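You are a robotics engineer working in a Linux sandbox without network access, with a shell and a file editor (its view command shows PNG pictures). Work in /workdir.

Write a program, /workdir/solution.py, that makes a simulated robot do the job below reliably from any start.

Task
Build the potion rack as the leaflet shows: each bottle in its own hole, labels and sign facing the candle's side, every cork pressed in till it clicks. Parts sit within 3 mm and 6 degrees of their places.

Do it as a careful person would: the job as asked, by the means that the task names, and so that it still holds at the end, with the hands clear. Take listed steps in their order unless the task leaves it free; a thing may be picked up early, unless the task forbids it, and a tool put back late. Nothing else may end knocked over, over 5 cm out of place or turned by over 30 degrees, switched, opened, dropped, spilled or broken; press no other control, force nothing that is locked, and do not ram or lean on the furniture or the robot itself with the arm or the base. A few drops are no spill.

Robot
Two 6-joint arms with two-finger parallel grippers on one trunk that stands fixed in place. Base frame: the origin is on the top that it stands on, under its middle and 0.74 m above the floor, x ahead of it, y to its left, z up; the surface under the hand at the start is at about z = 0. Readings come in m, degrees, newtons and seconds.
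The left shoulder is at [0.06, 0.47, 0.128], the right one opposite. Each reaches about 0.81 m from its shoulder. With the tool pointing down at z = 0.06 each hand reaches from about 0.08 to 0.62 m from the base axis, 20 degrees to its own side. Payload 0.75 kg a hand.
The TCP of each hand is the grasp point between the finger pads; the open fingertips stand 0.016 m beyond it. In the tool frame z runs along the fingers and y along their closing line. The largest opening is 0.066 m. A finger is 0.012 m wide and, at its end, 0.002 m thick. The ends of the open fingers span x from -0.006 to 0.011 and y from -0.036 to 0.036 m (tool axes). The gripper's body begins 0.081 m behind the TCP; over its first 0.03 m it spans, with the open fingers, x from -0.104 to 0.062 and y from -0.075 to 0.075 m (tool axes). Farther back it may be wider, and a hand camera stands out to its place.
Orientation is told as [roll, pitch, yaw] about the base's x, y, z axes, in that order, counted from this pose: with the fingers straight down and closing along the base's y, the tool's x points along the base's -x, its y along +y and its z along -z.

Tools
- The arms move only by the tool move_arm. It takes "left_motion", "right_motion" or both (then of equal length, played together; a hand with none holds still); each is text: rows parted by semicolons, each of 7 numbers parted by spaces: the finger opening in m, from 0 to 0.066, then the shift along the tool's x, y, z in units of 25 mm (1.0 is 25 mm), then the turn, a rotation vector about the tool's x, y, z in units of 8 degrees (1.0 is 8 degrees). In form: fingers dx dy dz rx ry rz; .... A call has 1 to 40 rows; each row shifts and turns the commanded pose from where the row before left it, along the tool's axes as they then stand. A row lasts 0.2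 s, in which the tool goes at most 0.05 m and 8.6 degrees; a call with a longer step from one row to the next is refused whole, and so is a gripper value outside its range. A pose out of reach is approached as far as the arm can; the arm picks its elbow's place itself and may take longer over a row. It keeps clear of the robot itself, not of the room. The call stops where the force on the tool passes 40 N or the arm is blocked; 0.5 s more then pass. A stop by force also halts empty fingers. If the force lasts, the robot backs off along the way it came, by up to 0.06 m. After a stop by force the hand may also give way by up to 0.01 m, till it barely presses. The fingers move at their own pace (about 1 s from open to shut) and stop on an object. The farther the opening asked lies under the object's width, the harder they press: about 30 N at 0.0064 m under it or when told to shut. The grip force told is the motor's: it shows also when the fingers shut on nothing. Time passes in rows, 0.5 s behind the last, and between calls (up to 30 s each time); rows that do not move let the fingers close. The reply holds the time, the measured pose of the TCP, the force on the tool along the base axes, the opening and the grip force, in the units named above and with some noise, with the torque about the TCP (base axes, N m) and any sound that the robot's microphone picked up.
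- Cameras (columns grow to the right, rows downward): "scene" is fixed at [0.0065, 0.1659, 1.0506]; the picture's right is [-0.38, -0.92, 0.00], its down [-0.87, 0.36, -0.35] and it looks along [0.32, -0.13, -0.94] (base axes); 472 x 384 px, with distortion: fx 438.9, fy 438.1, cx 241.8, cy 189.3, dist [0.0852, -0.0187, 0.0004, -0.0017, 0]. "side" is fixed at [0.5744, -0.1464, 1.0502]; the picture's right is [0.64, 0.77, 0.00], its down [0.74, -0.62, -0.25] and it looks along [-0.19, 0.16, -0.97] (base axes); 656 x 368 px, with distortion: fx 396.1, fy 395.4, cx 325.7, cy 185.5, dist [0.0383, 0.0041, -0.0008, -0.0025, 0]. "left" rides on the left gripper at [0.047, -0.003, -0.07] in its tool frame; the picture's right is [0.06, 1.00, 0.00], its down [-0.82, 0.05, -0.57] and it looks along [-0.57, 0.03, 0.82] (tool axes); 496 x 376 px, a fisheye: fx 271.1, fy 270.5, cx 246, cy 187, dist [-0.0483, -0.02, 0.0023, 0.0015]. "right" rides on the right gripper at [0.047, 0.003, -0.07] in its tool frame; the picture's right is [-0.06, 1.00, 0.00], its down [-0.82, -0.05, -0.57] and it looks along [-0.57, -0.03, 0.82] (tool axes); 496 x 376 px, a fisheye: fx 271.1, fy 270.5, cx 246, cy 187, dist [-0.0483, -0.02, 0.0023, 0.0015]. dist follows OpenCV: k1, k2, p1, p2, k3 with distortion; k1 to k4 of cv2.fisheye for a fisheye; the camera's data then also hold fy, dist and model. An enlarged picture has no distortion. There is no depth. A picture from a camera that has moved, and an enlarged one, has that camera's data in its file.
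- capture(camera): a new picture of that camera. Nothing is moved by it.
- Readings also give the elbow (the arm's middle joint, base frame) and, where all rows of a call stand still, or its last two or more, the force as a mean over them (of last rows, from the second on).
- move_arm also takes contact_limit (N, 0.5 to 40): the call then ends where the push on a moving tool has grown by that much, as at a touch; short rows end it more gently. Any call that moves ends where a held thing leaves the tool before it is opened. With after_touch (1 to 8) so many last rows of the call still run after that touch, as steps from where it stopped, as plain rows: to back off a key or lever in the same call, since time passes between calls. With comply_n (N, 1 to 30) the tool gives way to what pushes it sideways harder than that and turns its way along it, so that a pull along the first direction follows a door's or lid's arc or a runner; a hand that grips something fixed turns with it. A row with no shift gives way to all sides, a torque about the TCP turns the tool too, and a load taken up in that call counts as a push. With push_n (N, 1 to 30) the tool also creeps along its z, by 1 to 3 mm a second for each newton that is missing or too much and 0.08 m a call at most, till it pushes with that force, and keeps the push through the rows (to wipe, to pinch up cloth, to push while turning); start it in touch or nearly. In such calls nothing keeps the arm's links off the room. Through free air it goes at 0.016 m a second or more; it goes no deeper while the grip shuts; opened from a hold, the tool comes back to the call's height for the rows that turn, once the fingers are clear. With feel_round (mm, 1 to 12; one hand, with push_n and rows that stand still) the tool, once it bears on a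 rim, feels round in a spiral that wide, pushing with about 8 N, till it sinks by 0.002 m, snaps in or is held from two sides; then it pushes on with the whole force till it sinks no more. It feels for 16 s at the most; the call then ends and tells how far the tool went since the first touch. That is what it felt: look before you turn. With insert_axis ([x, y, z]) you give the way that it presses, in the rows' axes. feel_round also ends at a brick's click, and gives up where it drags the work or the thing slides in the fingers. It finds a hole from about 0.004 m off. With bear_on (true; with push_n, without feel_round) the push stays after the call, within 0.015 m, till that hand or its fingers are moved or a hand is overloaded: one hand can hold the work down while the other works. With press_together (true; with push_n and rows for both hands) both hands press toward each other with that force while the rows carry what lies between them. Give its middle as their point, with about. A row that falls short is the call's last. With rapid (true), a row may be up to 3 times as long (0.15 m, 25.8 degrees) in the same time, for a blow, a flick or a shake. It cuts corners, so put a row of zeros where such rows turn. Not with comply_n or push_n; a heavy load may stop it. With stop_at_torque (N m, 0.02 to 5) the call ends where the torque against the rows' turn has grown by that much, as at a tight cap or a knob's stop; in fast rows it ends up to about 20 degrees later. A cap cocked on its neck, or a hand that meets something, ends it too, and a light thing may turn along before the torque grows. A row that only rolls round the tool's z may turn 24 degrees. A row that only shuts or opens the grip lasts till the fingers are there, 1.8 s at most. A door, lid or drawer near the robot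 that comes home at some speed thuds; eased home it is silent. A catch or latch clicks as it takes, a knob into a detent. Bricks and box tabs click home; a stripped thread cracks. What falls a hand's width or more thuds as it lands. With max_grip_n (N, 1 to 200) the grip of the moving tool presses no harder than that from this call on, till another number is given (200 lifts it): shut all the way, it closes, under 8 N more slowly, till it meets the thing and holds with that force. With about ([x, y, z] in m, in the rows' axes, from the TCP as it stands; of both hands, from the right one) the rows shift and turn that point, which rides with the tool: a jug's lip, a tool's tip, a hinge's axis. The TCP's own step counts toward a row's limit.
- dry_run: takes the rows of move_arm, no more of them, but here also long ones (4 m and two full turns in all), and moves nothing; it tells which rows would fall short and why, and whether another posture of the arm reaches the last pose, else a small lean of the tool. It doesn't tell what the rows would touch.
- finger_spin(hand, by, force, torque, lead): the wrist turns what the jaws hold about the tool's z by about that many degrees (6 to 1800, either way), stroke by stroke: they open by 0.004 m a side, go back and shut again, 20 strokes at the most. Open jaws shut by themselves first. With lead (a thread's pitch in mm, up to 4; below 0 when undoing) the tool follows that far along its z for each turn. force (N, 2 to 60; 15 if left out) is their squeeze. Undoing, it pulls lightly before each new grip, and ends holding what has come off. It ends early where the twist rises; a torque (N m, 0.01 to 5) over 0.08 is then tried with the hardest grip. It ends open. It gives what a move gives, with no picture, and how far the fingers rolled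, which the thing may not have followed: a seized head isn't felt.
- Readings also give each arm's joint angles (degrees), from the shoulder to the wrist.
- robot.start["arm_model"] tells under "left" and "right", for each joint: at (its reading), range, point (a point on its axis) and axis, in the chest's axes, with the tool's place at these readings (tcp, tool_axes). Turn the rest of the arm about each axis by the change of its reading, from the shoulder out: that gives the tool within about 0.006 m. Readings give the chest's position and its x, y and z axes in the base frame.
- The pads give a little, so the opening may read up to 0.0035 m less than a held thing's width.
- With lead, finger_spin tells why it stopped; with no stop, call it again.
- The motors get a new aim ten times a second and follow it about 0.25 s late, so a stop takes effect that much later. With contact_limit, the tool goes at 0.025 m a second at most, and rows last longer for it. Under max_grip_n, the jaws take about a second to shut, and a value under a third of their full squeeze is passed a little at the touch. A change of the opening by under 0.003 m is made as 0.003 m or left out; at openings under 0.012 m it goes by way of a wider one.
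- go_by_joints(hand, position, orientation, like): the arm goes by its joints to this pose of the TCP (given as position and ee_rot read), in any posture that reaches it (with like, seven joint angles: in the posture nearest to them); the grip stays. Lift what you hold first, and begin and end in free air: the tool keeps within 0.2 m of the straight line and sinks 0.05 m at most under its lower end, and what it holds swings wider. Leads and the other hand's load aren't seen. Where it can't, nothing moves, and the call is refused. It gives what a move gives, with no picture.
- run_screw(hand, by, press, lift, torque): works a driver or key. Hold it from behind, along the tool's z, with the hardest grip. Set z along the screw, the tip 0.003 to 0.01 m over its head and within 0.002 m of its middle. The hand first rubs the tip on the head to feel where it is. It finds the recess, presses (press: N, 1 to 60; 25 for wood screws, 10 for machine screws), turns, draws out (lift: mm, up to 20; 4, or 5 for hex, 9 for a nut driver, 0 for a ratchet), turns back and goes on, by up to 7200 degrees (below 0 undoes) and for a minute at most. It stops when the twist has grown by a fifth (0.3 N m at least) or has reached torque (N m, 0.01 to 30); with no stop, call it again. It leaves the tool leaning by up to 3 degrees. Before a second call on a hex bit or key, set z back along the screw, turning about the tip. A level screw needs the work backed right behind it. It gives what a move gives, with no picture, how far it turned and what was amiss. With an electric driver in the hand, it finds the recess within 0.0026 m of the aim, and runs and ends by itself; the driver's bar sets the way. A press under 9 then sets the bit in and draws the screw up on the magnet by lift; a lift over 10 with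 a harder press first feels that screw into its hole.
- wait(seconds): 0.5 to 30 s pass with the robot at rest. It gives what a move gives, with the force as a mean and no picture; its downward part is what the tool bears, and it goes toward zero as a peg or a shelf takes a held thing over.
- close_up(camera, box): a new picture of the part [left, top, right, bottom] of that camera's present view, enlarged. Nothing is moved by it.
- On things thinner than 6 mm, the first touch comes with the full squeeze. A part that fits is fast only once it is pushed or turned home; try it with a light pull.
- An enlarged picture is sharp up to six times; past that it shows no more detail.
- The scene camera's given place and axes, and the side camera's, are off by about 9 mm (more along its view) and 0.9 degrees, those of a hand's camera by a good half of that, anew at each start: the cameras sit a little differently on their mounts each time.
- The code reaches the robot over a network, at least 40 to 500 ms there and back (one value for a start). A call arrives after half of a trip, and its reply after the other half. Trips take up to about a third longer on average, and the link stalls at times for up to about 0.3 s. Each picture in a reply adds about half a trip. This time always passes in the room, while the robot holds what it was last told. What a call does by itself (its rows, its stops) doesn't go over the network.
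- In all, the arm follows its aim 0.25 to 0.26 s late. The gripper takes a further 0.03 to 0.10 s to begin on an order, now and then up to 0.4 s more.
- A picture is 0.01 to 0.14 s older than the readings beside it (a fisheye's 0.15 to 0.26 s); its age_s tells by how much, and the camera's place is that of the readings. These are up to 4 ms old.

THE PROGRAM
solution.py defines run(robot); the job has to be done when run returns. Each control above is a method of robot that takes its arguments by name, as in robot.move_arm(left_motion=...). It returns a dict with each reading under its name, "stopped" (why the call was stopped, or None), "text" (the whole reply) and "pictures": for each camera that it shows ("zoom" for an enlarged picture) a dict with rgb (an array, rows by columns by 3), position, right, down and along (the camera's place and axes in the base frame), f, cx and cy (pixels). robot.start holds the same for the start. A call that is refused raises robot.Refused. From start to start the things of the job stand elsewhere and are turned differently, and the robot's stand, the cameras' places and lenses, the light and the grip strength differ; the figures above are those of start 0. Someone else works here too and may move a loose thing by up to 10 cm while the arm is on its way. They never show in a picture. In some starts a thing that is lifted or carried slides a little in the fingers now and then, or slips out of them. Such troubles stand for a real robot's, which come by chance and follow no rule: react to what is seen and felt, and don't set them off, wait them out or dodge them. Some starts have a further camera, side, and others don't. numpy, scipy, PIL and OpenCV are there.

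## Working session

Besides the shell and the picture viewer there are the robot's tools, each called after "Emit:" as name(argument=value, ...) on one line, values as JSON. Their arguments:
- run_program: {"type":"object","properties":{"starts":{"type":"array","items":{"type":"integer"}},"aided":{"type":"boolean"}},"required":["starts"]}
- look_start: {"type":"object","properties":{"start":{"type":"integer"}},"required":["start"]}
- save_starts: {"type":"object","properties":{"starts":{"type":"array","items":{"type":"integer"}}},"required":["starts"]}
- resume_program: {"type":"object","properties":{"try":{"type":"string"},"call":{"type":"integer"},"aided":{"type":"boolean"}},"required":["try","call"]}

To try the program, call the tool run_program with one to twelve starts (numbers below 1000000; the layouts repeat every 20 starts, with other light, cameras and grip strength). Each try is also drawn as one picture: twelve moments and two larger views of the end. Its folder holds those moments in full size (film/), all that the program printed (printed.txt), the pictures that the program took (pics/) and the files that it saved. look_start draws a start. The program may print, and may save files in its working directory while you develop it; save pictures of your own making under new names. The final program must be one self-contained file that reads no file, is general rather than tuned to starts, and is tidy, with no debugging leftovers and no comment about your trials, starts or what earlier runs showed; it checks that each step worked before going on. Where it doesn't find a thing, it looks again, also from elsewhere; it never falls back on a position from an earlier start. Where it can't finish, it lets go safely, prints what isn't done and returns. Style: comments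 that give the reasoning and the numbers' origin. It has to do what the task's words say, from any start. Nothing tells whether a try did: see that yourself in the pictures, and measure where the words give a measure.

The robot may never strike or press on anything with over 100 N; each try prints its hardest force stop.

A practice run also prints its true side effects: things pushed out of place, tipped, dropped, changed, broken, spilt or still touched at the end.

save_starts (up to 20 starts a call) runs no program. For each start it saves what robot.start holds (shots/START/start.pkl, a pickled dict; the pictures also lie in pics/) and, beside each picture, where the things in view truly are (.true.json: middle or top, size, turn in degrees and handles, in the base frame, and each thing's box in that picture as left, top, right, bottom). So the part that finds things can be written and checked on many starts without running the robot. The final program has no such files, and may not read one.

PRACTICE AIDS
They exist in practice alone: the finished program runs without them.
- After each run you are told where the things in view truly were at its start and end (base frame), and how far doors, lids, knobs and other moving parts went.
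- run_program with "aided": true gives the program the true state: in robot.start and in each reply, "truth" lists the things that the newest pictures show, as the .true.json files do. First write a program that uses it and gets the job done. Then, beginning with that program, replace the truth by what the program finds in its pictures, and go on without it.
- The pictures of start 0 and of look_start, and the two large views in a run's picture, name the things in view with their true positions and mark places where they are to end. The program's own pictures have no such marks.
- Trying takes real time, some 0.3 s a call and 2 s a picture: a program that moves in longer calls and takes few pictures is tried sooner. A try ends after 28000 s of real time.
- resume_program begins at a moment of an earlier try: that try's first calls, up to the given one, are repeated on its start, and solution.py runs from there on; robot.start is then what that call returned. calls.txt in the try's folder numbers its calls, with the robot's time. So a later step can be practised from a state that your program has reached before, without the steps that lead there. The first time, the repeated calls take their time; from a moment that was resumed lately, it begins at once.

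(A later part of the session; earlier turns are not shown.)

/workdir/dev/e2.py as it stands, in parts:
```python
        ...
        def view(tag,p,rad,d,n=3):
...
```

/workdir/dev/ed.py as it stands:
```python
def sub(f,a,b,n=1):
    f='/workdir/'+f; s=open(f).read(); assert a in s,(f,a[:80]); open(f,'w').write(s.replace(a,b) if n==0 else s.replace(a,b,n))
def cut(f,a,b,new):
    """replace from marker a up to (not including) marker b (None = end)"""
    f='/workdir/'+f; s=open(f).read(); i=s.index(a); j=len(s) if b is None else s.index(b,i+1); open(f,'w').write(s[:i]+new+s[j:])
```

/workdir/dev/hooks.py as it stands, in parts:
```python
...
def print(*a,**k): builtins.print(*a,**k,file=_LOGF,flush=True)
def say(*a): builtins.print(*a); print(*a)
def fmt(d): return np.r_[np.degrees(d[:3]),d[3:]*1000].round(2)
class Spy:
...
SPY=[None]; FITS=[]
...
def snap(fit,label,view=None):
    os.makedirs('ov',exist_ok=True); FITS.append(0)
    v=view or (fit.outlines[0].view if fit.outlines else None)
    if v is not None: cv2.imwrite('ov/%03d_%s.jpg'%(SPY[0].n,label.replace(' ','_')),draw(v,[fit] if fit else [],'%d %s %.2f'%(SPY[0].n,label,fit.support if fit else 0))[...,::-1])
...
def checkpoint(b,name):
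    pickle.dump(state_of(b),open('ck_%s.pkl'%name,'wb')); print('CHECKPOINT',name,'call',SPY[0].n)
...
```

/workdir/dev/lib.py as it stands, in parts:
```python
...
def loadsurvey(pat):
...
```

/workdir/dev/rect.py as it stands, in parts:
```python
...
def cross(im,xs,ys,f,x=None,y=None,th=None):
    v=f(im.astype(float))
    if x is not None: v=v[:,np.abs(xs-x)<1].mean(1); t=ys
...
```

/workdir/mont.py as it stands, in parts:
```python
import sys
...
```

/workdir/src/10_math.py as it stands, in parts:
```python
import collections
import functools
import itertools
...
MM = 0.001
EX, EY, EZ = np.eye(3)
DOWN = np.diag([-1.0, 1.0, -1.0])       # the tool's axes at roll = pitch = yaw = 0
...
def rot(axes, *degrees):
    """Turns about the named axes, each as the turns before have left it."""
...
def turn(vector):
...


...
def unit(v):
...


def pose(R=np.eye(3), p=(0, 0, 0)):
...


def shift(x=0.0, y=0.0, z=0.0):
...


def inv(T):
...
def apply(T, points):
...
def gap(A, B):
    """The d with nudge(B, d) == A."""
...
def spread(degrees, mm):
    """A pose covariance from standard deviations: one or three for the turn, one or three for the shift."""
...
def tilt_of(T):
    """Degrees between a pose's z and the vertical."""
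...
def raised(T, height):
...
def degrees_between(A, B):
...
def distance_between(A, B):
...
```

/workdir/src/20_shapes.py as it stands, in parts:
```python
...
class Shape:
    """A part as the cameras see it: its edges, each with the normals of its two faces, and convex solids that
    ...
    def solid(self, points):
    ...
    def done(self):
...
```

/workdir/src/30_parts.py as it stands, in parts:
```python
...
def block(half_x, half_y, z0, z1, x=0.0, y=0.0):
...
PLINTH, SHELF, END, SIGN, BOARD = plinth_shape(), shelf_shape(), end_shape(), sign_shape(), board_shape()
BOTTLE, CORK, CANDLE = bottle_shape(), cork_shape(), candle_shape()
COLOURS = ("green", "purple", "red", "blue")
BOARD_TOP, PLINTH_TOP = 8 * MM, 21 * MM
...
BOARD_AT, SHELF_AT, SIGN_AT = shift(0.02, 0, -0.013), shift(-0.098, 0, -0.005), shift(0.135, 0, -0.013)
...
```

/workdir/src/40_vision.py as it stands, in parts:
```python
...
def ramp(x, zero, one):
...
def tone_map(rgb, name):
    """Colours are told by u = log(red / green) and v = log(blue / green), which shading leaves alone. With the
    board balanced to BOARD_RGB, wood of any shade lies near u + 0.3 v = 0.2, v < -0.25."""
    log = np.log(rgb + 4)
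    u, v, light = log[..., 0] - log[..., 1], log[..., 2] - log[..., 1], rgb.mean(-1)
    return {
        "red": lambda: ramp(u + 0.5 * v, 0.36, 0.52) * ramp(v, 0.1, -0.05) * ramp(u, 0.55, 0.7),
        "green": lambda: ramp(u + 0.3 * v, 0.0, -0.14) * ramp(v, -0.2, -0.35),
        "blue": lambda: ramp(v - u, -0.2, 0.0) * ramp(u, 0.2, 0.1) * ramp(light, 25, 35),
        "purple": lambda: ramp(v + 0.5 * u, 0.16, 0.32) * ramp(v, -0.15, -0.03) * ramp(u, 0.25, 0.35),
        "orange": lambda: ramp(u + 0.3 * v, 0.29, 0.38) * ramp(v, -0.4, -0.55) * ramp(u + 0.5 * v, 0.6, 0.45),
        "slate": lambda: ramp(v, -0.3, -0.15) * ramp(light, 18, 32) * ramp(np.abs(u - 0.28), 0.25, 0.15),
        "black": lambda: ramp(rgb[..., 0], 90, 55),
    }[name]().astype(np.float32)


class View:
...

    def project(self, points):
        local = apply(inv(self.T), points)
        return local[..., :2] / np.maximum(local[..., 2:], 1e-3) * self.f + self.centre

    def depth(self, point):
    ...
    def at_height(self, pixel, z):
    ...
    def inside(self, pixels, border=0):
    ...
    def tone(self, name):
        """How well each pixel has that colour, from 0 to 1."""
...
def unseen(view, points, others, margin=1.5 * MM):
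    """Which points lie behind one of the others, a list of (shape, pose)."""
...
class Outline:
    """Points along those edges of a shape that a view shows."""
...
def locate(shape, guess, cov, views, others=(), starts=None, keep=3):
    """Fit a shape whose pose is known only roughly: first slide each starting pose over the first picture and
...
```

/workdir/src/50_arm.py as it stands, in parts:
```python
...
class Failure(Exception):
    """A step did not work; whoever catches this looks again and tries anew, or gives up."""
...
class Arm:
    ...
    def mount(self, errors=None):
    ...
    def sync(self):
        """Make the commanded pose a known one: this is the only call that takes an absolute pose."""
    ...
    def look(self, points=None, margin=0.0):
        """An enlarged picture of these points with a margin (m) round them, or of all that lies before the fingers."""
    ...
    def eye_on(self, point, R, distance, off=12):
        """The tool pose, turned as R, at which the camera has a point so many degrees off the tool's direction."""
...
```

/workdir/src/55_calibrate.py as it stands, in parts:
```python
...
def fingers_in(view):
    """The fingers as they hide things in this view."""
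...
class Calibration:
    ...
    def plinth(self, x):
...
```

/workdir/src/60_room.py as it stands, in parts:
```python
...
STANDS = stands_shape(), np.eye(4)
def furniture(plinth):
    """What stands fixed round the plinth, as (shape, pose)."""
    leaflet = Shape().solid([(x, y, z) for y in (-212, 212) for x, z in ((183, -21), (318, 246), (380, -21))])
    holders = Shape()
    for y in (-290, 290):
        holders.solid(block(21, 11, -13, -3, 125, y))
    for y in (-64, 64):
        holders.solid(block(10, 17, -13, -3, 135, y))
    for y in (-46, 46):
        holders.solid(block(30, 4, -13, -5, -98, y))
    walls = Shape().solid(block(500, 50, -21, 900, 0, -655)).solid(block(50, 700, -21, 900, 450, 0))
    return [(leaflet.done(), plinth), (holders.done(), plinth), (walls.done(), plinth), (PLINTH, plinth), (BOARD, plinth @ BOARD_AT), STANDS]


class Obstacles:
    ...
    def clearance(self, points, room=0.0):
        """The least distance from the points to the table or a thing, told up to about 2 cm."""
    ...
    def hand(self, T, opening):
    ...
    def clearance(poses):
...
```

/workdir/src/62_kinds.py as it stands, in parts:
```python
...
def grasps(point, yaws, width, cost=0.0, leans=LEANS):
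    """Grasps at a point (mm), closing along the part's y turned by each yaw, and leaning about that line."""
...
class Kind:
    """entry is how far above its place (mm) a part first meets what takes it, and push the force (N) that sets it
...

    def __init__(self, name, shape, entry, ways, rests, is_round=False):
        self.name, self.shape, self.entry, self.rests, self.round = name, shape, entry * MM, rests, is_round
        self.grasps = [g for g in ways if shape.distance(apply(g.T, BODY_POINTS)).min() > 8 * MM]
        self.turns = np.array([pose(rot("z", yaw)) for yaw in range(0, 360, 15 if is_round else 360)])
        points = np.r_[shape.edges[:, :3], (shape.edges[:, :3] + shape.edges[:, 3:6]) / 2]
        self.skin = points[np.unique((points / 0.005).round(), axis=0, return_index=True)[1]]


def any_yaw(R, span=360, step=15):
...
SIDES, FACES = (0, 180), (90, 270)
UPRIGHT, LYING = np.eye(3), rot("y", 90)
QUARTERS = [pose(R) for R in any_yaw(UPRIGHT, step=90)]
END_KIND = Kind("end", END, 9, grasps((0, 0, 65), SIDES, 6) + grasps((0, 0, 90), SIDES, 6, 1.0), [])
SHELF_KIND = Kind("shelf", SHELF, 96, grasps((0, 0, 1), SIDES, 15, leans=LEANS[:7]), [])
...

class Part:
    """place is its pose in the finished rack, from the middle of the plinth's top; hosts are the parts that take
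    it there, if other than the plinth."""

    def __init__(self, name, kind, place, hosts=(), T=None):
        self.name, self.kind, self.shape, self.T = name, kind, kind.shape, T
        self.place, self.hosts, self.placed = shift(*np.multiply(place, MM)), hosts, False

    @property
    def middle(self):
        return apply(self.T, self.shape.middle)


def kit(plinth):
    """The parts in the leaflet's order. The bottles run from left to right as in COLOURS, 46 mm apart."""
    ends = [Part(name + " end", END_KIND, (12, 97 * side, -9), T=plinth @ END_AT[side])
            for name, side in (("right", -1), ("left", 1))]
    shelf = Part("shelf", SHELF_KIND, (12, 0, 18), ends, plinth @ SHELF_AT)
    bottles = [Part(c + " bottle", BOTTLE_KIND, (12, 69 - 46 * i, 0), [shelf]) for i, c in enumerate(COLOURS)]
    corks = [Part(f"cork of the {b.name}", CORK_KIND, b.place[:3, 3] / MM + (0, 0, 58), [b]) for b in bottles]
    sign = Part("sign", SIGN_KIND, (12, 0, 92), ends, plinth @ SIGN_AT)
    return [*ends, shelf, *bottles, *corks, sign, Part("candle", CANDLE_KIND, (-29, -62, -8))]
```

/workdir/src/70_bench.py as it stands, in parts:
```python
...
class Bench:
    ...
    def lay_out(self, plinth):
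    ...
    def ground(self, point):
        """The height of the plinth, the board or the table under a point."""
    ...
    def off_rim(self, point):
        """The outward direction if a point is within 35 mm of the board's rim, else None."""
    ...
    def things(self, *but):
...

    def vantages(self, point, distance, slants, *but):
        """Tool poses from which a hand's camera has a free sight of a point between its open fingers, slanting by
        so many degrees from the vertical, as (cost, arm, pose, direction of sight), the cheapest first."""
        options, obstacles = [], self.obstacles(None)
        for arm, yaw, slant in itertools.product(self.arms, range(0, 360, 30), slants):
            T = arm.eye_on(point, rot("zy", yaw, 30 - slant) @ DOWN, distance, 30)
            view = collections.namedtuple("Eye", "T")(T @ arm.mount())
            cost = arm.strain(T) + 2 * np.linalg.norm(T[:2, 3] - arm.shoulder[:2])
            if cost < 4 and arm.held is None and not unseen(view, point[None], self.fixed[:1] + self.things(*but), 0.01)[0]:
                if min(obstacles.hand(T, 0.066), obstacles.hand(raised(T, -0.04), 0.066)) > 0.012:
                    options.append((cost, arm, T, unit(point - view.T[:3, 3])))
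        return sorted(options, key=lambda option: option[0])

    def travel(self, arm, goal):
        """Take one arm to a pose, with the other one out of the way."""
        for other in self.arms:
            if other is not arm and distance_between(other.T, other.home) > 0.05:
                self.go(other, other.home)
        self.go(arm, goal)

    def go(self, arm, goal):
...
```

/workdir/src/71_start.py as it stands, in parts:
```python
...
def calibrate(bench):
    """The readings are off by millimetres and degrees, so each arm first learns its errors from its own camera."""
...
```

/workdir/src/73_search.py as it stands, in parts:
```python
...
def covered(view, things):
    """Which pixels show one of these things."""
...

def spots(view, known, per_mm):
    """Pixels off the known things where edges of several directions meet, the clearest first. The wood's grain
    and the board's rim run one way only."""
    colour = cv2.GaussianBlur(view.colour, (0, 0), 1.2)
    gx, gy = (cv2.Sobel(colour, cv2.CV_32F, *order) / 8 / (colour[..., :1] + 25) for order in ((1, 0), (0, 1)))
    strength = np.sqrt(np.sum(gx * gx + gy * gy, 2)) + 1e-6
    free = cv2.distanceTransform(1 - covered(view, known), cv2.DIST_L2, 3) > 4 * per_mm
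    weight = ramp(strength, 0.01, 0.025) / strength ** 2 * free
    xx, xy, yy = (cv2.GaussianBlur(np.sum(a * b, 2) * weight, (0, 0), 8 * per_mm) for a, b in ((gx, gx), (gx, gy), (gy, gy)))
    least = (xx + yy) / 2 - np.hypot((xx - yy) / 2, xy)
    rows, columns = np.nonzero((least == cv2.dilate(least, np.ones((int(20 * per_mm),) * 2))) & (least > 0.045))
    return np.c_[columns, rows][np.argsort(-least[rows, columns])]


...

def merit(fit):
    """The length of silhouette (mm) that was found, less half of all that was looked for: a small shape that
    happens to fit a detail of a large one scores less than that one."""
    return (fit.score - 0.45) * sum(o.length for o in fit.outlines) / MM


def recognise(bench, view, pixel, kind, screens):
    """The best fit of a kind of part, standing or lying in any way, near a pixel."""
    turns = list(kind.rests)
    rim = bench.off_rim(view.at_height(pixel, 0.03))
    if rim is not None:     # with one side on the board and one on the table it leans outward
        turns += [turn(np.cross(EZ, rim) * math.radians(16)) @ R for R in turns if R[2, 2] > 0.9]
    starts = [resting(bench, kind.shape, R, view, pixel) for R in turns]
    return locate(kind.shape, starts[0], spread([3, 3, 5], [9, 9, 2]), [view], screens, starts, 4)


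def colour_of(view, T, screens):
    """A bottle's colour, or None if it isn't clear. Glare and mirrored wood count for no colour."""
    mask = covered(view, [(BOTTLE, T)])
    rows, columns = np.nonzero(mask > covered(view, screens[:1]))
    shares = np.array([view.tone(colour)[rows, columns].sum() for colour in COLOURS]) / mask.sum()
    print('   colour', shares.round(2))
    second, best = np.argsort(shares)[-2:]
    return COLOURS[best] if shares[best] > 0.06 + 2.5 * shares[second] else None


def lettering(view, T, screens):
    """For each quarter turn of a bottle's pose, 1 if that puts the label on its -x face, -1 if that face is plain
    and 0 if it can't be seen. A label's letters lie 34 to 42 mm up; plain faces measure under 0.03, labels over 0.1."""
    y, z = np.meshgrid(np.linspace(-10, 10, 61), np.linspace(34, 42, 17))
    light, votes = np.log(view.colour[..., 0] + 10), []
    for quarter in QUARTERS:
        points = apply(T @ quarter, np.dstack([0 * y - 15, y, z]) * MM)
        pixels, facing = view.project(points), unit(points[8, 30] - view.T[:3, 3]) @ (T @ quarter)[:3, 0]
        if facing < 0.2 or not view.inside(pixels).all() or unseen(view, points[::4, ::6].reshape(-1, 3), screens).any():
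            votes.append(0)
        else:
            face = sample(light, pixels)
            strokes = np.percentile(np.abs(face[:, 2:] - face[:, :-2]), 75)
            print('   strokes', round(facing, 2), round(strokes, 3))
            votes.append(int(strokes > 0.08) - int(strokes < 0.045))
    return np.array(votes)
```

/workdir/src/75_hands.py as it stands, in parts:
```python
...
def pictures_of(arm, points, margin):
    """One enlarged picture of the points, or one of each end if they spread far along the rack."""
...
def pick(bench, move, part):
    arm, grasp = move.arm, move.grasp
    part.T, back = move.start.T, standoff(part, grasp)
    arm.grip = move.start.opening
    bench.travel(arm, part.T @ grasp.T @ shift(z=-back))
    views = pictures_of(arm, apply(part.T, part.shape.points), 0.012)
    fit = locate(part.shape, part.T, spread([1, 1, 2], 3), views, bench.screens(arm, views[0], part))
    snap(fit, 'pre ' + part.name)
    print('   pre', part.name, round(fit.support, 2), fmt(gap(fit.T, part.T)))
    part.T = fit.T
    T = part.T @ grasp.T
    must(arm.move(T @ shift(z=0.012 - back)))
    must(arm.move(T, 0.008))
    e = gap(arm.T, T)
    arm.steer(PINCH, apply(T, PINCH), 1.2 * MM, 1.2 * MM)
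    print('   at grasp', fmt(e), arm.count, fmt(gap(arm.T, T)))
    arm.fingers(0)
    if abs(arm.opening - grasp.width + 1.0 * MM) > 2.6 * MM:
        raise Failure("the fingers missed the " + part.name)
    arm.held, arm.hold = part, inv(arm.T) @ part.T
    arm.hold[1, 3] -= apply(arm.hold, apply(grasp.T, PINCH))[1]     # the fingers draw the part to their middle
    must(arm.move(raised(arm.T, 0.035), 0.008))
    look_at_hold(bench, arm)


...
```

View /workdir/pics/m.png

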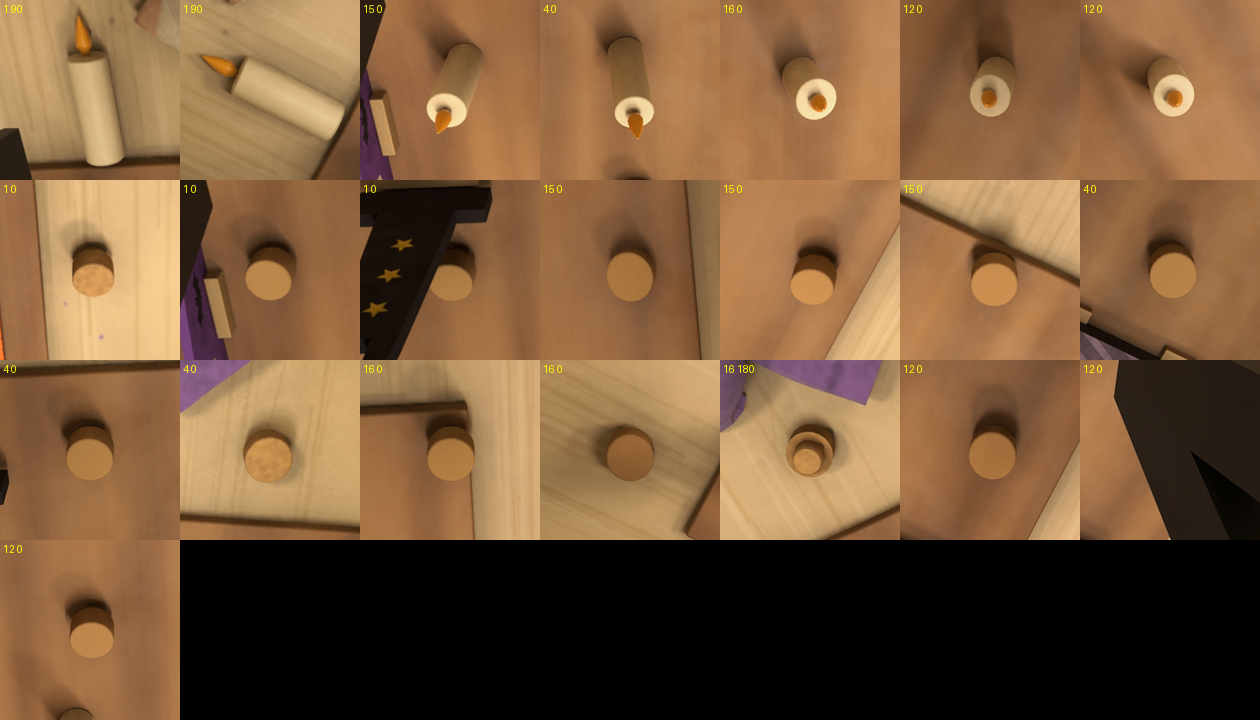

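```bash
cd /workdir/dev && python3 - <<'E'
from ed import *
sub('src/40_vision.py','''        "slate": lambda''','''        "flame": lambda: ramp(v, -0.8, -1.0) * ramp(u, 0.8, 0.65) * ramp(u, 0.25, 0.35) * ramp(light, 35, 50),
        "tan": lambda: ramp(np.abs(u + 0.3 * v - 0.17), 0.2, 0.13) * ramp(v, -0.28, -0.38),
        "slate": lambda''')
cut('src/73_search.py','def spots','def merit','''def corners_in(view, free, per_mm):
    """How densely edges of several directions meet. The wood's grain and the board's rim run one way only."""
    colour = cv2.GaussianBlur(view.colour, (0, 0), 1.2)
    gx, gy = (cv2.Sobel(colour, cv2.CV_32F, *order) / 8 / (colour[..., :1] + 25) for order in ((1, 0), (0, 1)))
    strength = np.sqrt(np.sum(gx * gx + gy * gy, 2)) + 1e-6
    weight = ramp(strength, 0.01, 0.025) / strength ** 2 * free
    xx, xy, yy = (cv2.GaussianBlur(np.sum(a * b, 2) * weight, (0, 0), 8 * per_mm) for a, b in ((gx, gx), (gx, gy), (gy, gy)))
    return (xx + yy) / 2 - np.hypot((xx - yy) / 2, xy)


def cues(view, kind, known):
    """Pixels, off the known things, where a part of this kind may have its mark; the clearest first."""
    per_mm = view.f * MM / view.depth(view.at_height(view.size / 2, 0.02))
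    free = cv2.distanceTransform(1 - covered(view, known), cv2.DIST_L2, 3) > 4 * per_mm
    if kind is CORK_KIND:       # it has much the colour of the wood
        maps = [corners_in(view, free, per_mm)]
    else:
        maps = [cv2.GaussianBlur(view.tone(tone) * free, (0, 0), kind.mark.size * per_mm) for tone in kind.mark.tones]
    strength = np.max(maps, 0)
    peaks = (strength == cv2.dilate(strength, np.ones((int(25 * per_mm),) * 2))) & (strength > 0.05)
    rows, columns = np.nonzero(peaks)
    return np.c_[columns, rows][np.argsort(-strength[peaks])][:12]


def resting(bench, kind, R, view, pixel):
    """The pose, turned as R, at which a part rests on what is under it and has its mark at that pixel."""
    height = -((kind.shape.points - kind.mark.point) @ R[2]).min()
    height += bench.ground(view.at_height(pixel, height + BOARD_TOP) + R @ (kind.shape.middle - kind.mark.point))
    return pose(R, view.at_height(pixel, height) - R @ kind.mark.point)


''')
cut('src/73_search.py','def recognise','def lettering','''def recognise(bench, view, pixel, kind, screens):
    """The best fit of a kind of part, standing or lying in any way, with its mark near a pixel."""
    fits, rim = [], bench.off_rim(view.at_height(pixel, 0.03))
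    leans = [0] if rim is None else [0, 16]         # with one side on the board it leans outward
    for rest, lean in itertools.product(kind.rests, leans):
        if not lean or rest[0][2, 2] > 0.9:
            tilt = turn(np.cross(EZ, rim) * math.radians(lean)) if lean else UPRIGHT
            starts = [resting(bench, kind, tilt @ R, view, pixel) for R in rest]
            cov = spread([3, 3, 5], [0.8 * kind.mark.size] * 2 + [2])
            fits.append(locate(kind.shape, starts[0], cov, [view], screens, starts))
    return max(fits, key=merit)


def tone_of(view, kind, T, screens):
    """Which of its kind's colours a part has, or None. Glare and mirrored wood count for no colour."""
    mask = covered(view, [(kind.shape, T)]) > covered(view, screens)
    shares = [view.tone(tone)[mask].sum() / max(mask.sum(), 1) for tone in kind.mark.tones] + [0]
    print('   tone', kind.name, np.round(shares, 2))
    second, best = np.argsort(shares)[-2:]
    return kind.mark.tones[best] if shares[best] > kind.mark.share + 2.5 * shares[second] else None


''')
cut('src/62_kinds.py','END_KIND =','class Part','''FLAT = [any_yaw(rot("x", 90), step=10), any_yaw(rot("x", -90), step=10)]
END_KIND = Kind("end", END, 9, grasps((0, 0, 65), SIDES, 6) + grasps((0, 0, 90), SIDES, 6, 1.0), [],
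                Mark(["black"], EZ * 0.04, 14, 0.5))
SHELF_KIND = Kind("shelf", SHELF, 96, grasps((0, 0, 1), SIDES, 15, leans=LEANS[:7]), [any_yaw(UPRIGHT, 180, 6)],
                  Mark(["orange"], SHELF.middle, 50, 0.5))
SIGN_KIND = Kind("sign", SIGN, 22, grasps((0, 0, 24), FACES, 4), [], Mark(["purple"], SIGN.middle, 40, 0.4))
BOTTLE_KIND = Kind("bottle", BOTTLE, 22, grasps((0, 0, 42), SIDES + FACES, 30), [any_yaw(UPRIGHT, 90), any_yaw(LYING)],
                   Mark(COLOURS, EZ * 0.04, 12, 0.05))
CORK_KIND = Kind("cork", CORK, 8, grasps((0, 0, 15), (0,), 19), [[UPRIGHT], [rot("y", 180)], any_yaw(LYING, step=30)],
                 Mark(["tan"], CORK.middle, 7, 0.5), True)
CANDLE_KIND = Kind("candle", CANDLE, 8, grasps((0, 0, 32), (0,), 16), [[UPRIGHT], any_yaw(LYING)],
                   Mark(["flame"], EZ * 0.051, 4, 0.02), True)


''')
sub('src/62_kinds.py','ways, rests, is_round=False):','ways, rests, mark, is_round=False):')
sub('src/62_kinds.py','''        self.grasps = [''','''        self.mark = mark
        self.grasps = [''')
sub('src/62_kinds.py','''LEANS = ''','''# What gives a part away in a picture: colours, the point where they centre, their spread (mm), their least share.
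Mark = collections.namedtuple("Mark", "tones point size share")
LEANS = ''')
E
cat > s8.py <<'E'
from lib import *
import time,builtins
import lib; lib.print=lambda *a:T_.append(a[2]); T_=[]
for s in map(int,sys.argv[1:]):
    d=loadsurvey('*start%d'%s); b=Bench.__new__(Bench); b.lay_out(d['P']); b.arms=[]
    known=[x for x in b.fixed if x[0] is not BOARD]+b.things(); L=[apply(d['M'],t['centre']) for t in d['loose']]; t0=time.time(); false=[]; n=0
    for p,v in d['tiles']:
        sc=[fingers_in(v)]+b.fixed[:2]+b.things(); done=[]
        for K in (BOTTLE_KIND,CANDLE_KIND,CORK_KIND):
          for k,px in enumerate(cues(v,K,known+done+[fingers_in(v)])):
            if done and covered(v,done)[px[1],px[0]]: continue
            f=recognise(b,v,px,K,sc+done); n+=1; tone=tone_of(v,K,f.T,sc)
            m=apply(f.T,f.shape.middle); ds=[np.linalg.norm(m-c)*1000+1000*(K.name not in t['name']) for c,t in zip(L,d['loose'])]; i=np.argmin(ds)
            if ds[i]<30 or (merit(f)>10 and tone): print(s,k,K.name,'true tilt',d['loose'][i]['tilt'],'%.0fmm tilt %.0f'%(ds[i],tilt_of(f.T)),'m',round(merit(f)),'%.2f %.2f'%(f.score,f.support),tone,T_[-1][:-1],'' if ds[i]<8 else '<<<<')
            else: false.append(K.name[:2]+'%d'%round(merit(f)))
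            if merit(f)>15 and tone: done.append((f.shape,f.T))
    print(n,round(time.time()-t0),*false)
E
python3 s8.py 4 12 1 | cut -c1-200
```

```text
4 0 candle true tilt 0 1mm tilt 0 m 20 0.93 1.00 flame [0.1] 
4 0 cork true tilt 0 2mm tilt 2 m 26 0.84 0.96 tan [1.] 
4 0 cork true tilt 0 2mm tilt 178 m 18 0.77 0.81 tan [1.] 
4 0 bottle true tilt 90 12mm tilt 90 m 50 0.67 0.71 blue [0.   0.   0.   0.53] <<<<
4 2 bottle true tilt 0 0mm tilt 0 m 40 0.95 1.00 purple [0.   0.38 0.   0.  ] 
4 1 cork true tilt 0 1mm tilt 1 m 13 0.66 0.71 tan [0.99] 
4 0 bottle true tilt 0 3mm tilt 1 m 79 0.78 0.88 purple [0.   0.46 0.   0.  ] 
4 1 bottle true tilt 90 21mm tilt 1 m 21 0.89 0.94 blue [0.   0.   0.   0.73] <<<<
4 0 candle true tilt 0 2mm tilt 0 m 35 0.76 0.94 flame [0.06] 
4 0 cork true tilt 0 7mm tilt 2 m 6 0.52 0.62 tan [1.] 
4 1 cork true tilt 0 1mm tilt 1 m 31 0.85 0.98 tan [1.] 
4 1 cork true tilt 0 1mm tilt 1 m 17 0.84 0.91 tan [1.] 
4 0 bottle true tilt 19 34mm tilt 90 m 27 0.76 0.79 red [0.   0.   0.86 0.  ] <<<<
4 1 bottle true tilt 0 7mm tilt 2 m 81 0.79 0.88 green [0.69 0.   0.   0.07] 
4 3 bottle true tilt 19 2mm tilt 18 m 53 0.67 0.77 red [0.   0.02 0.66 0.  ] 
4 1 cork true tilt 0 3mm tilt 1 m 27 0.85 0.98 tan [1.] 
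4 0 cork true tilt 0 2mm tilt 1 m 23 0.75 0.85 tan [1.] 
4 2 cork true tilt 0 2mm tilt 0 m 9 0.88 1.00 tan [1.] 
69 17 co7 co7 co3 co8 co9 co15 ca5 co6 co12 co-1 co3 ca1 ca-12 co-6 co9 co11 co7 co5 co-3 co-2 co5 co1 co-6 co-4 co9 co-6 co3 co6 co6 co0 co-1 co1 co-2 co-2 co5 bo2 bo-8 bo0 co4 co-8 co-5 co-9 co-3 co
12 0 bottle true tilt 0 2mm tilt 1 m 7 0.77 0.85 purple [0.   0.59 0.   0.  ] 
12 0 cork true tilt 0 2mm tilt 1 m 23 0.80 0.93 tan [1.] 
12 0 bottle true tilt 0 1mm tilt 0 m 10 0.76 0.86 purple [0.   0.18 0.01 0.  ] 
12 0 candle true tilt 0 1mm tilt 0 m 26 0.85 0.98 flame [0.07] 
12 0 candle true tilt 0 1mm tilt 0 m 23 0.78 0.93 flame [0.06] 
12 0 bottle true tilt 0 2mm tilt 0 m 108 0.90 0.99 purple [0.   0.77 0.   0.  ] 
12 1 bottle true tilt 0 2mm tilt 1 m 81 0.79 0.82 blue [0.   0.   0.   0.56] 
12 0 cork true tilt 0 2mm tilt 2 m 28 0.78 0.84 tan [0.94] 
12 0 bottle true tilt 0 2mm tilt 0 m 92 0.82 0.87 purple [0.   0.7  0.01 0.03] 
12 0 candle true tilt 0 1mm tilt 3 m 33 0.77 0.93 flame [0.03] 
12 0 cork true tilt 0 2mm tilt 1 m 28 0.79 0.89 tan [1.] 
12 9 cork true tilt 0 2mm tilt 1 m 4 0.63 0.67 tan [0.59] 
12 0 cork true tilt 0 2mm tilt 1 m 17 0.72 0.84 tan [1.] 
12 0 cork true tilt 0 2mm tilt 0 m 21 0.83 0.93 tan [1.] 
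12 1 cork true tilt 0 1mm tilt 2 m 8 0.69 0.74 tan [1.] 
12 0 bottle true tilt 90 11mm tilt 89 m 38 0.65 0.65 green [0.33 0.   0.   0.06] <<<<
12 0 bottle true tilt 87 101mm tilt 90 m 11 0.78 0.87 purple [0. 1. 0. 0.] <<<<
12 2 bottle true tilt 87 1mm tilt 87 m 100 0.86 0.90 red [0.   0.1  0.79 0.  ] 
12 3 bottle true tilt 90 13mm tilt 89 m 60 0.71 0.76 green [0.56 0.   0.   0.  ] <<<<
12 2 cork true tilt 0 1mm tilt 1 m 27 0.84 0.93 tan [1.] 
64 16 co9 co4 co10 co3 co5 co-4 co9 co1 co7 co9 co8 ca-22 co-5 co8 co-1 co-5 co-2 co4 co-4 co1 co-3 co2 co-2 co6 co8 co-6 co4 co-6 co4 co-5 co5 co1 co-2 co-4 bo-7 co3 co-1 co8 co5 co3 co-11 co-8 co4 c
1 0 bottle true tilt 0 1mm tilt 1 m 73 0.75 0.82 blue [0.   0.   0.   0.48] 
1 0 cork true tilt 0 1mm tilt 2 m 25 0.75 0.80 tan [1.] 
1 0 cork true tilt 0 1mm tilt 1 m 21 0.72 0.79 tan [1.] 
1 0 bottle true tilt 0 0mm tilt 0 m 75 0.76 0.78 purple [0.   0.49 0.   0.  ] 
1 0 candle true tilt 90 1mm tilt 92 m 25 0.62 0.68 flame [0.07] 
1 1 cork true tilt 0 1mm tilt 1 m 14 0.70 0.75 tan [1.] 
1 0 candle true tilt 90 1mm tilt 91 m 27 0.62 0.73 flame [0.07] 
1 2 cork true tilt 0 1mm tilt 1 m 19 0.79 0.92 tan [1.] 
1 0 cork true tilt 0 1mm tilt 0 m 29 0.79 0.87 tan [0.83] 
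1 1 cork true tilt 0 2mm tilt 2 m 13 0.87 0.90 tan [0.98] 
1 0 bottle true tilt 0 73mm tilt 90 m 15 0.80 0.82 green [0.24 0.   0.   0.  ] <<<<
1 0 cork true tilt 0 4mm tilt 178 m 19 0.67 0.77 tan [0.92] 
1 1 cork true tilt 0 10mm tilt 0 m 0 0.00 0.00 tan [1.] <<<<
1 1 cork true tilt 0 2mm tilt 0 m 15 0.72 0.79 tan [0.95] 
1 0 bottle true tilt 0 2mm tilt 0 m 88 0.81 0.90 green [0.99 0.   0.   0.  ] 
1 1 bottle true tilt 0 1mm tilt 1 m 35 0.83 0.88 red [0.   0.   0.61 0.  ] 
1 3 bottle true tilt 0 131mm tilt 91 m 13 0.61 0.65 green [0.21 0.   0.   0.  ] <<<<
76 20 co0 co-1 co2 co4 co4 co2 co3 co4 co-7 co-1 co-5 co-10 co0 co5 co4 co-3 co6 co-3 co2 bo-37 bo-20 bo-57 bo-34 ca-9 ca1 co0 ca-15 co5 bo-50 bo-65 bo-17 bo-21 bo5 bo-17 co3 co-3 bo7 bo1 bo-21 bo-24 
```

```bash
cd /workdir/dev && python3 - <<'E'
from ed import *
cut('src/73_search.py','def recognise','def tone_of','''def recognise(bench, view, pixel, kind, screens):
    """The best fit of a kind of part, standing or lying in any way, with its mark near a pixel."""
    fits, rim = [], bench.off_rim(view.at_height(pixel, 0.03))
    cov = spread([3, 3, 5], [0.8 * kind.mark.size] * 2 + [2])
    for rest, lean in itertools.product(kind.rests, [0] if rim is None else [0, 16]):
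        if not lean or rest[0][2, 2] > 0.9:     # standing with one side on the board, it leans outward
            tilt = turn(np.cross(EZ, rim) * math.radians(lean)) if lean else UPRIGHT
            starts = [resting(bench, kind, tilt @ R, view, pixel) for R in rest]
            fits.append(locate(kind.shape, starts[0], cov, [view], screens, starts))
    best = max(fits, key=merit)
    if abs(best.T[2, 2]) < 0.5:                 # a lying thing looks much the same end for end
        middle = best.T @ shift(z=0.41 * kind.shape.points[:, 2].max())
        flipped = pose(rot("z", 180) @ middle[:3, :3], middle[:3, 3]) @ inv(middle) @ best.T
        fits.append(locate(kind.shape, flipped, cov, [view], screens))
    return max(fits, key=merit)


''')
open('/workdir/src/73_search.py','a').write('''

def shown(fit):
    """The share of a fitted shape's silhouette that its view shows."""
    whole = fit.outlines and Outline(fit.outlines[0].view.widened(), fit.shape, fit.T).length
    return whole and fit.outlines[0].length / whole


def inspect(bench, kind, T):
    """Take a closer look, from up to three sides, at what seemed a part at T, and enter it if it is a missing one."""
    middle, sights = apply(T, kind.shape.middle), []
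    for _ in range(3):
        vantage = bench.vantage(middle, 0.2 + 2 * kind.shape.radius, (20, 32), lambda sight: -crowded(sight, sights))
        if vantage is None:
            return
        arm, sight = bench.stand_at(vantage)
        view = arm.look([middle], kind.shape.radius + 0.015)
        screens = bench.screens(arm, view)
        fit = recognise(bench, view, view.project(apply(T, kind.mark.point)), kind, screens)
        tone = tone_of(view, kind, fit.T, screens)
        snap(fit, 'inspect ' + kind.name, view)
        print('   inspect', kind.name, tone, round(fit.score, 2), round(shown(fit), 2), (apply(fit.T, kind.shape.middle) * 1000).round(1), round(tilt_of(fit.T)))
        if fit.score > 0.66 and shown(fit) > 0.75 and tone:
            for part in bench.missing():
                if part.kind is kind and part.colour in (None, tone):
                    part.T, part.votes = fit.T, lettering(view, fit.T, screens) if part.colour else None
                    break
            return
        if fit.score < 0.5 and shown(fit) > 0.75:
            return
        sights.append(sight)


def crowded(sight, sights):
    """A cost for looking again from much the same side."""
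    return sum(3 * ramp(sight @ other, 0.7, 1) for other in sights)


def search(bench, near):
    """Look over the table, outward from a point, till no part is missing; then anew from other angles."""
    grid = apply(bench.plinth, list(itertools.product(np.arange(-11, 12) * 0.03, np.arange(-16, 17) * 0.03, [0.005])))
    grid = grid[[bench.obstacles(None).clearance(point[None]) > 0 for point in grid]]
    for slants in ((15, 25), (32, 40), (4, 20)):
        todo = grid
        while bench.missing() and len(todo):
            apart = np.linalg.norm(todo[:, None] - todo, axis=2)
            pick = np.argmax(ramp(apart, 0.15, 0.05) @ np.exp(-np.linalg.norm(todo - near, axis=1) / 0.2))
            point, seen = todo[pick], apart[pick] < 0.035
            vantage = bench.vantage(point, 0.36, slants)
            if vantage:
                arm, _ = bench.stand_at(vantage)
                view = arm.look([point], 0.17)
                screens = bench.screens(arm, view)
                seen |= view.inside(view.project(todo), 45) & ~unseen(view, todo, screens, 0.012)
                print('tile', arm.side, (point * 1000).round(), seen.sum(), len(todo))
                snap(None, 'tile', view)
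                for kind, T in sightings(bench, view, screens):
                    if kind in [part.kind for part in bench.missing()] and bench.is_vacant(apply(T, kind.shape.middle)):
                        inspect(bench, kind, T)
            todo = todo[~seen]
    if bench.missing():
        raise Failure("not to be found: " + ", ".join(part.name for part in bench.missing()))


def sightings(bench, view, screens):
    """What looks like a missing part in a wide view, as (kind, pose). Corks come last, since much looks like one."""
    found = []
    for kind in sorted({part.kind for part in bench.missing()}, key=lambda kind: -kind.shape.radius):
        for pixel in cues(view, kind, screens + bench.fixed[:-1] + [(k.shape, T) for k, T in found]):
            others = screens + [(k.shape, T) for k, T in found]
            if not covered(view, others)[pixel[1], pixel[0]]:
                fit = recognise(bench, view, pixel, kind, others)
                if fit.score > 0.55 and merit(fit) > 10 and tone_of(view, kind, fit.T, screens):
                    found.append((kind, fit.T))
    return found


def read_label(bench, part):
    """Look at a bottle's faces till the label shows or three of them are plain, and turn its pose to suit."""
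    sights = []
    while len(sights) < 5 and not part.label_known():
        unknown = np.array([(part.T @ quarter)[:3, 0] for quarter in QUARTERS])[part.votes == 0]
        vantage = bench.vantage(part.middle, 0.25, (25, 35, 45), lambda sight: (
            6 * ramp(unknown @ sight, 0.2, 0.33).sum() or -math.inf) - crowded(sight, sights), part)
        if vantage is None:
            break
        arm, sight = bench.stand_at(vantage)
        sights.append(sight)
        view = refind(bench, arm, part)[0]
        part.votes = part.votes + lettering(view, part.T, bench.screens(arm, view, part))
    if part.label_known():
        quarter = part.votes.argmax()
        part.T, part.votes = part.T @ QUARTERS[quarter], np.roll(part.votes, -quarter)


def refind(bench, arm, part):
    """Measure anew where a loose part is. If it isn't there any more, it counts as missing."""
    views = pictures_of(arm, apply(part.T, part.shape.points), 0.012)
    fit = locate(part.shape, part.T, spread([1.5, 1.5, 2.5], [3, 3, 1.5]), views, bench.screens(arm, views[0], part))
    snap(fit, 'pre ' + part.name, views[0])
    print('   pre', part.name, round(fit.support, 2), round(fit.score, 2), fit.count, fmt(gap(fit.T, part.T)))
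    if fit.score < 0.5 or fit.count < 30:
        part.lose()
        raise Failure("the " + part.name + " is not where it was")
    part.T = fit.T
    return views
''')
sub('src/40_vision.py','''    def project(self''','''    def widened(self):
        """The same camera with a picture three times as wide, for geometry only."""
        wide = copy.copy(self)
        wide.size, wide.centre = 3 * self.size, self.centre + self.size
        return wide

    def project(self''')
sub('src/10_math.py','import functools','import copy\nimport functools')
cut('src/70_bench.py','    def vantages','    def travel','''    def vantage(self, point, distance, slants, worth=lambda sight: 0, *but):
        """The best place from which a hand's camera has a free sight of a point, between its open fingers and
        slanting by so many degrees from the vertical, as (arm, tool pose, direction of sight); or None."""
        options, obstacles = [], self.obstacles(None)
        for arm, yaw, slant, off in itertools.product(self.arms, range(0, 360, 20), slants, (30, 10)):
            T = arm.eye_on(point, rot("zy", yaw, off - slant) @ DOWN, distance, off)
            sight, strain = unit(point - (T @ arm.mount())[:3, 3]), arm.strain(T)
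            way = distance_between(T, arm.T) + degrees_between(T, arm.T) / 300
            cost = strain + 2 * np.linalg.norm(T[:2, 3] - arm.shoulder[:2]) + 1.5 * way - worth(sight)
            if strain < 3 and cost < math.inf and arm.held is None:
                options.append((cost, arm, T, sight))
        for _, arm, T, sight in sorted(options, key=lambda option: option[0]):
            eye = collections.namedtuple("Eye", "T")(T @ arm.mount())
            if not unseen(eye, point[None], self.fixed[:1] + self.things(*but), 0.015)[0]:
                if min(obstacles.hand(T, 0.066), obstacles.hand(raised(T, -0.03), 0.066)) > 0.012:
                    return arm, T, sight
        return None

    def stand_at(self, vantage):
        arm, T, sight = vantage
        arm.grip = 0.066
        self.travel(arm, T)
        return arm, sight

    def missing(self):
        return [part for part in self.parts if part.T is None]

    def is_vacant(self, point):
        return Obstacles(self.things()).clearance(point[None]) > 0

''')
sub('src/62_kinds.py','''hosts=(), T=None):
        self.name, self.kind, self.shape, self.T = name, kind, kind.shape, T''','''hosts=(), T=None, colour=None):
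        self.name, self.kind, self.shape, self.T, self.colour = name, kind, kind.shape, T, colour
        self.votes, self.last_seen = None, None     # for the label being on each face; where it was before it got lost''')
sub('src/62_kinds.py','''        return apply(self.T, self.shape.middle)
''','''        return apply(self.T, self.shape.middle)

    def label_known(self):
        return self.votes is None or np.sum(self.votes > 0) == 1 or np.sum(self.votes < 0) == 3

    def lose(self):
        self.last_seen, self.T, self.placed = self.middle, None, False
''')
sub('src/62_kinds.py','(12, 69 - 46 * i, 0), [shelf]) for i, c in enumerate(COLOURS)]','(12, 69 - 46 * i, 0), [shelf], colour=c)\n               for i, c in enumerate(COLOURS)]')
sub('src/60_room.py','''    return [(leaflet.done(), plinth), (holders.done(), plinth), (walls.done(), plinth), (PLINTH, plinth), (BOARD, plinth @ BOARD_AT), STANDS]''','''    cloths = Shape().solid(block(70, 70, -21, 30, 0, 515)).solid(block(50, 60, -21, 20, 35, -510))
    fixed = leaflet.done(), holders.done(), walls.done(), cloths.done(), PLINTH
    return [(shape, plinth) for shape in fixed] + [STANDS, (BOARD, plinth @ BOARD_AT)]''')
sub('src/60_room.py','''    for y in (-46, 46):''','''    for x, y in itertools.product((-30, 30), (-121, 121)):
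        holders.solid(block(17, 4, -13, -5, x, y))
    for y in (-46, 46):''')
cut('src/75_hands.py','    views = pictures_of(arm, apply(part.T, part.shape.points), 0.012)','    T = part.T @ grasp.T','    refind(bench, arm, part)\n')
E
cat > e10.py <<'E'
def compare(b,tr,M):
    out=[]
    for p in b.parts:
        if p.kind in(BOTTLE_KIND,CORK_KIND,CANDLE_KIND) and p.T is not None:
            c=[t for t in tr if p.kind.name in t['name']]
            if not c: continue
            t=min(c,key=lambda t:np.linalg.norm(apply(M,t['centre'])-p.middle)); e=np.linalg.norm(apply(M,t['centre'])-p.middle)*1000
            s='%s %.1f t%d/%d'%(p.name[:2],e,round(tilt_of(p.T)),t['tilt'])
            if p.colour: s+=' y%d'%((np.degrees(np.arctan2(p.T[1,0],p.T[0,0]))-t['yaw']-90+180)%360-180)+('' if p.label_known() else '?')
            out.append(s)
    return '; '.join(out)
def run(robot):
    SPY[0]=robot=Spy(robot); b=Bench(robot); t0=time.time()
    for a in b.arms: a.sync(); b.go(a,a.home)
    C=calibrate(b); checkpoint(b,'cal'); t1=time.time()
    search(b,b.plinth[:3,3]); t2=time.time()
    for p in b.parts:
        if p.colour: read_label(b,p)
    checkpoint(b,'found'); say('t',round(t1-t0),round(t2-t1),round(time.time()-t2),'calls',robot.n)
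    import json,glob
    s=int(os.getcwd().split('start')[-1])%20; tr={}
    for f in glob.glob('/workdir/shots/%d/pics/*.true.json'%s):
        t=json.load(open(f)); t=t if isinstance(t,list) else t.get('things',t)
        for x in t: tr[x['name'],tuple(x['centre'])]=x
    tr=list(tr.values()); c=[t for t in tr if 'plinth' in t['name']][0]['centre']; say(compare(b,tr,b.plinth@inv(shift(c[0],c[1],.021))))
E
cd .. && python3 build.py hooks.py e10.py
```

```text
(no output)
```

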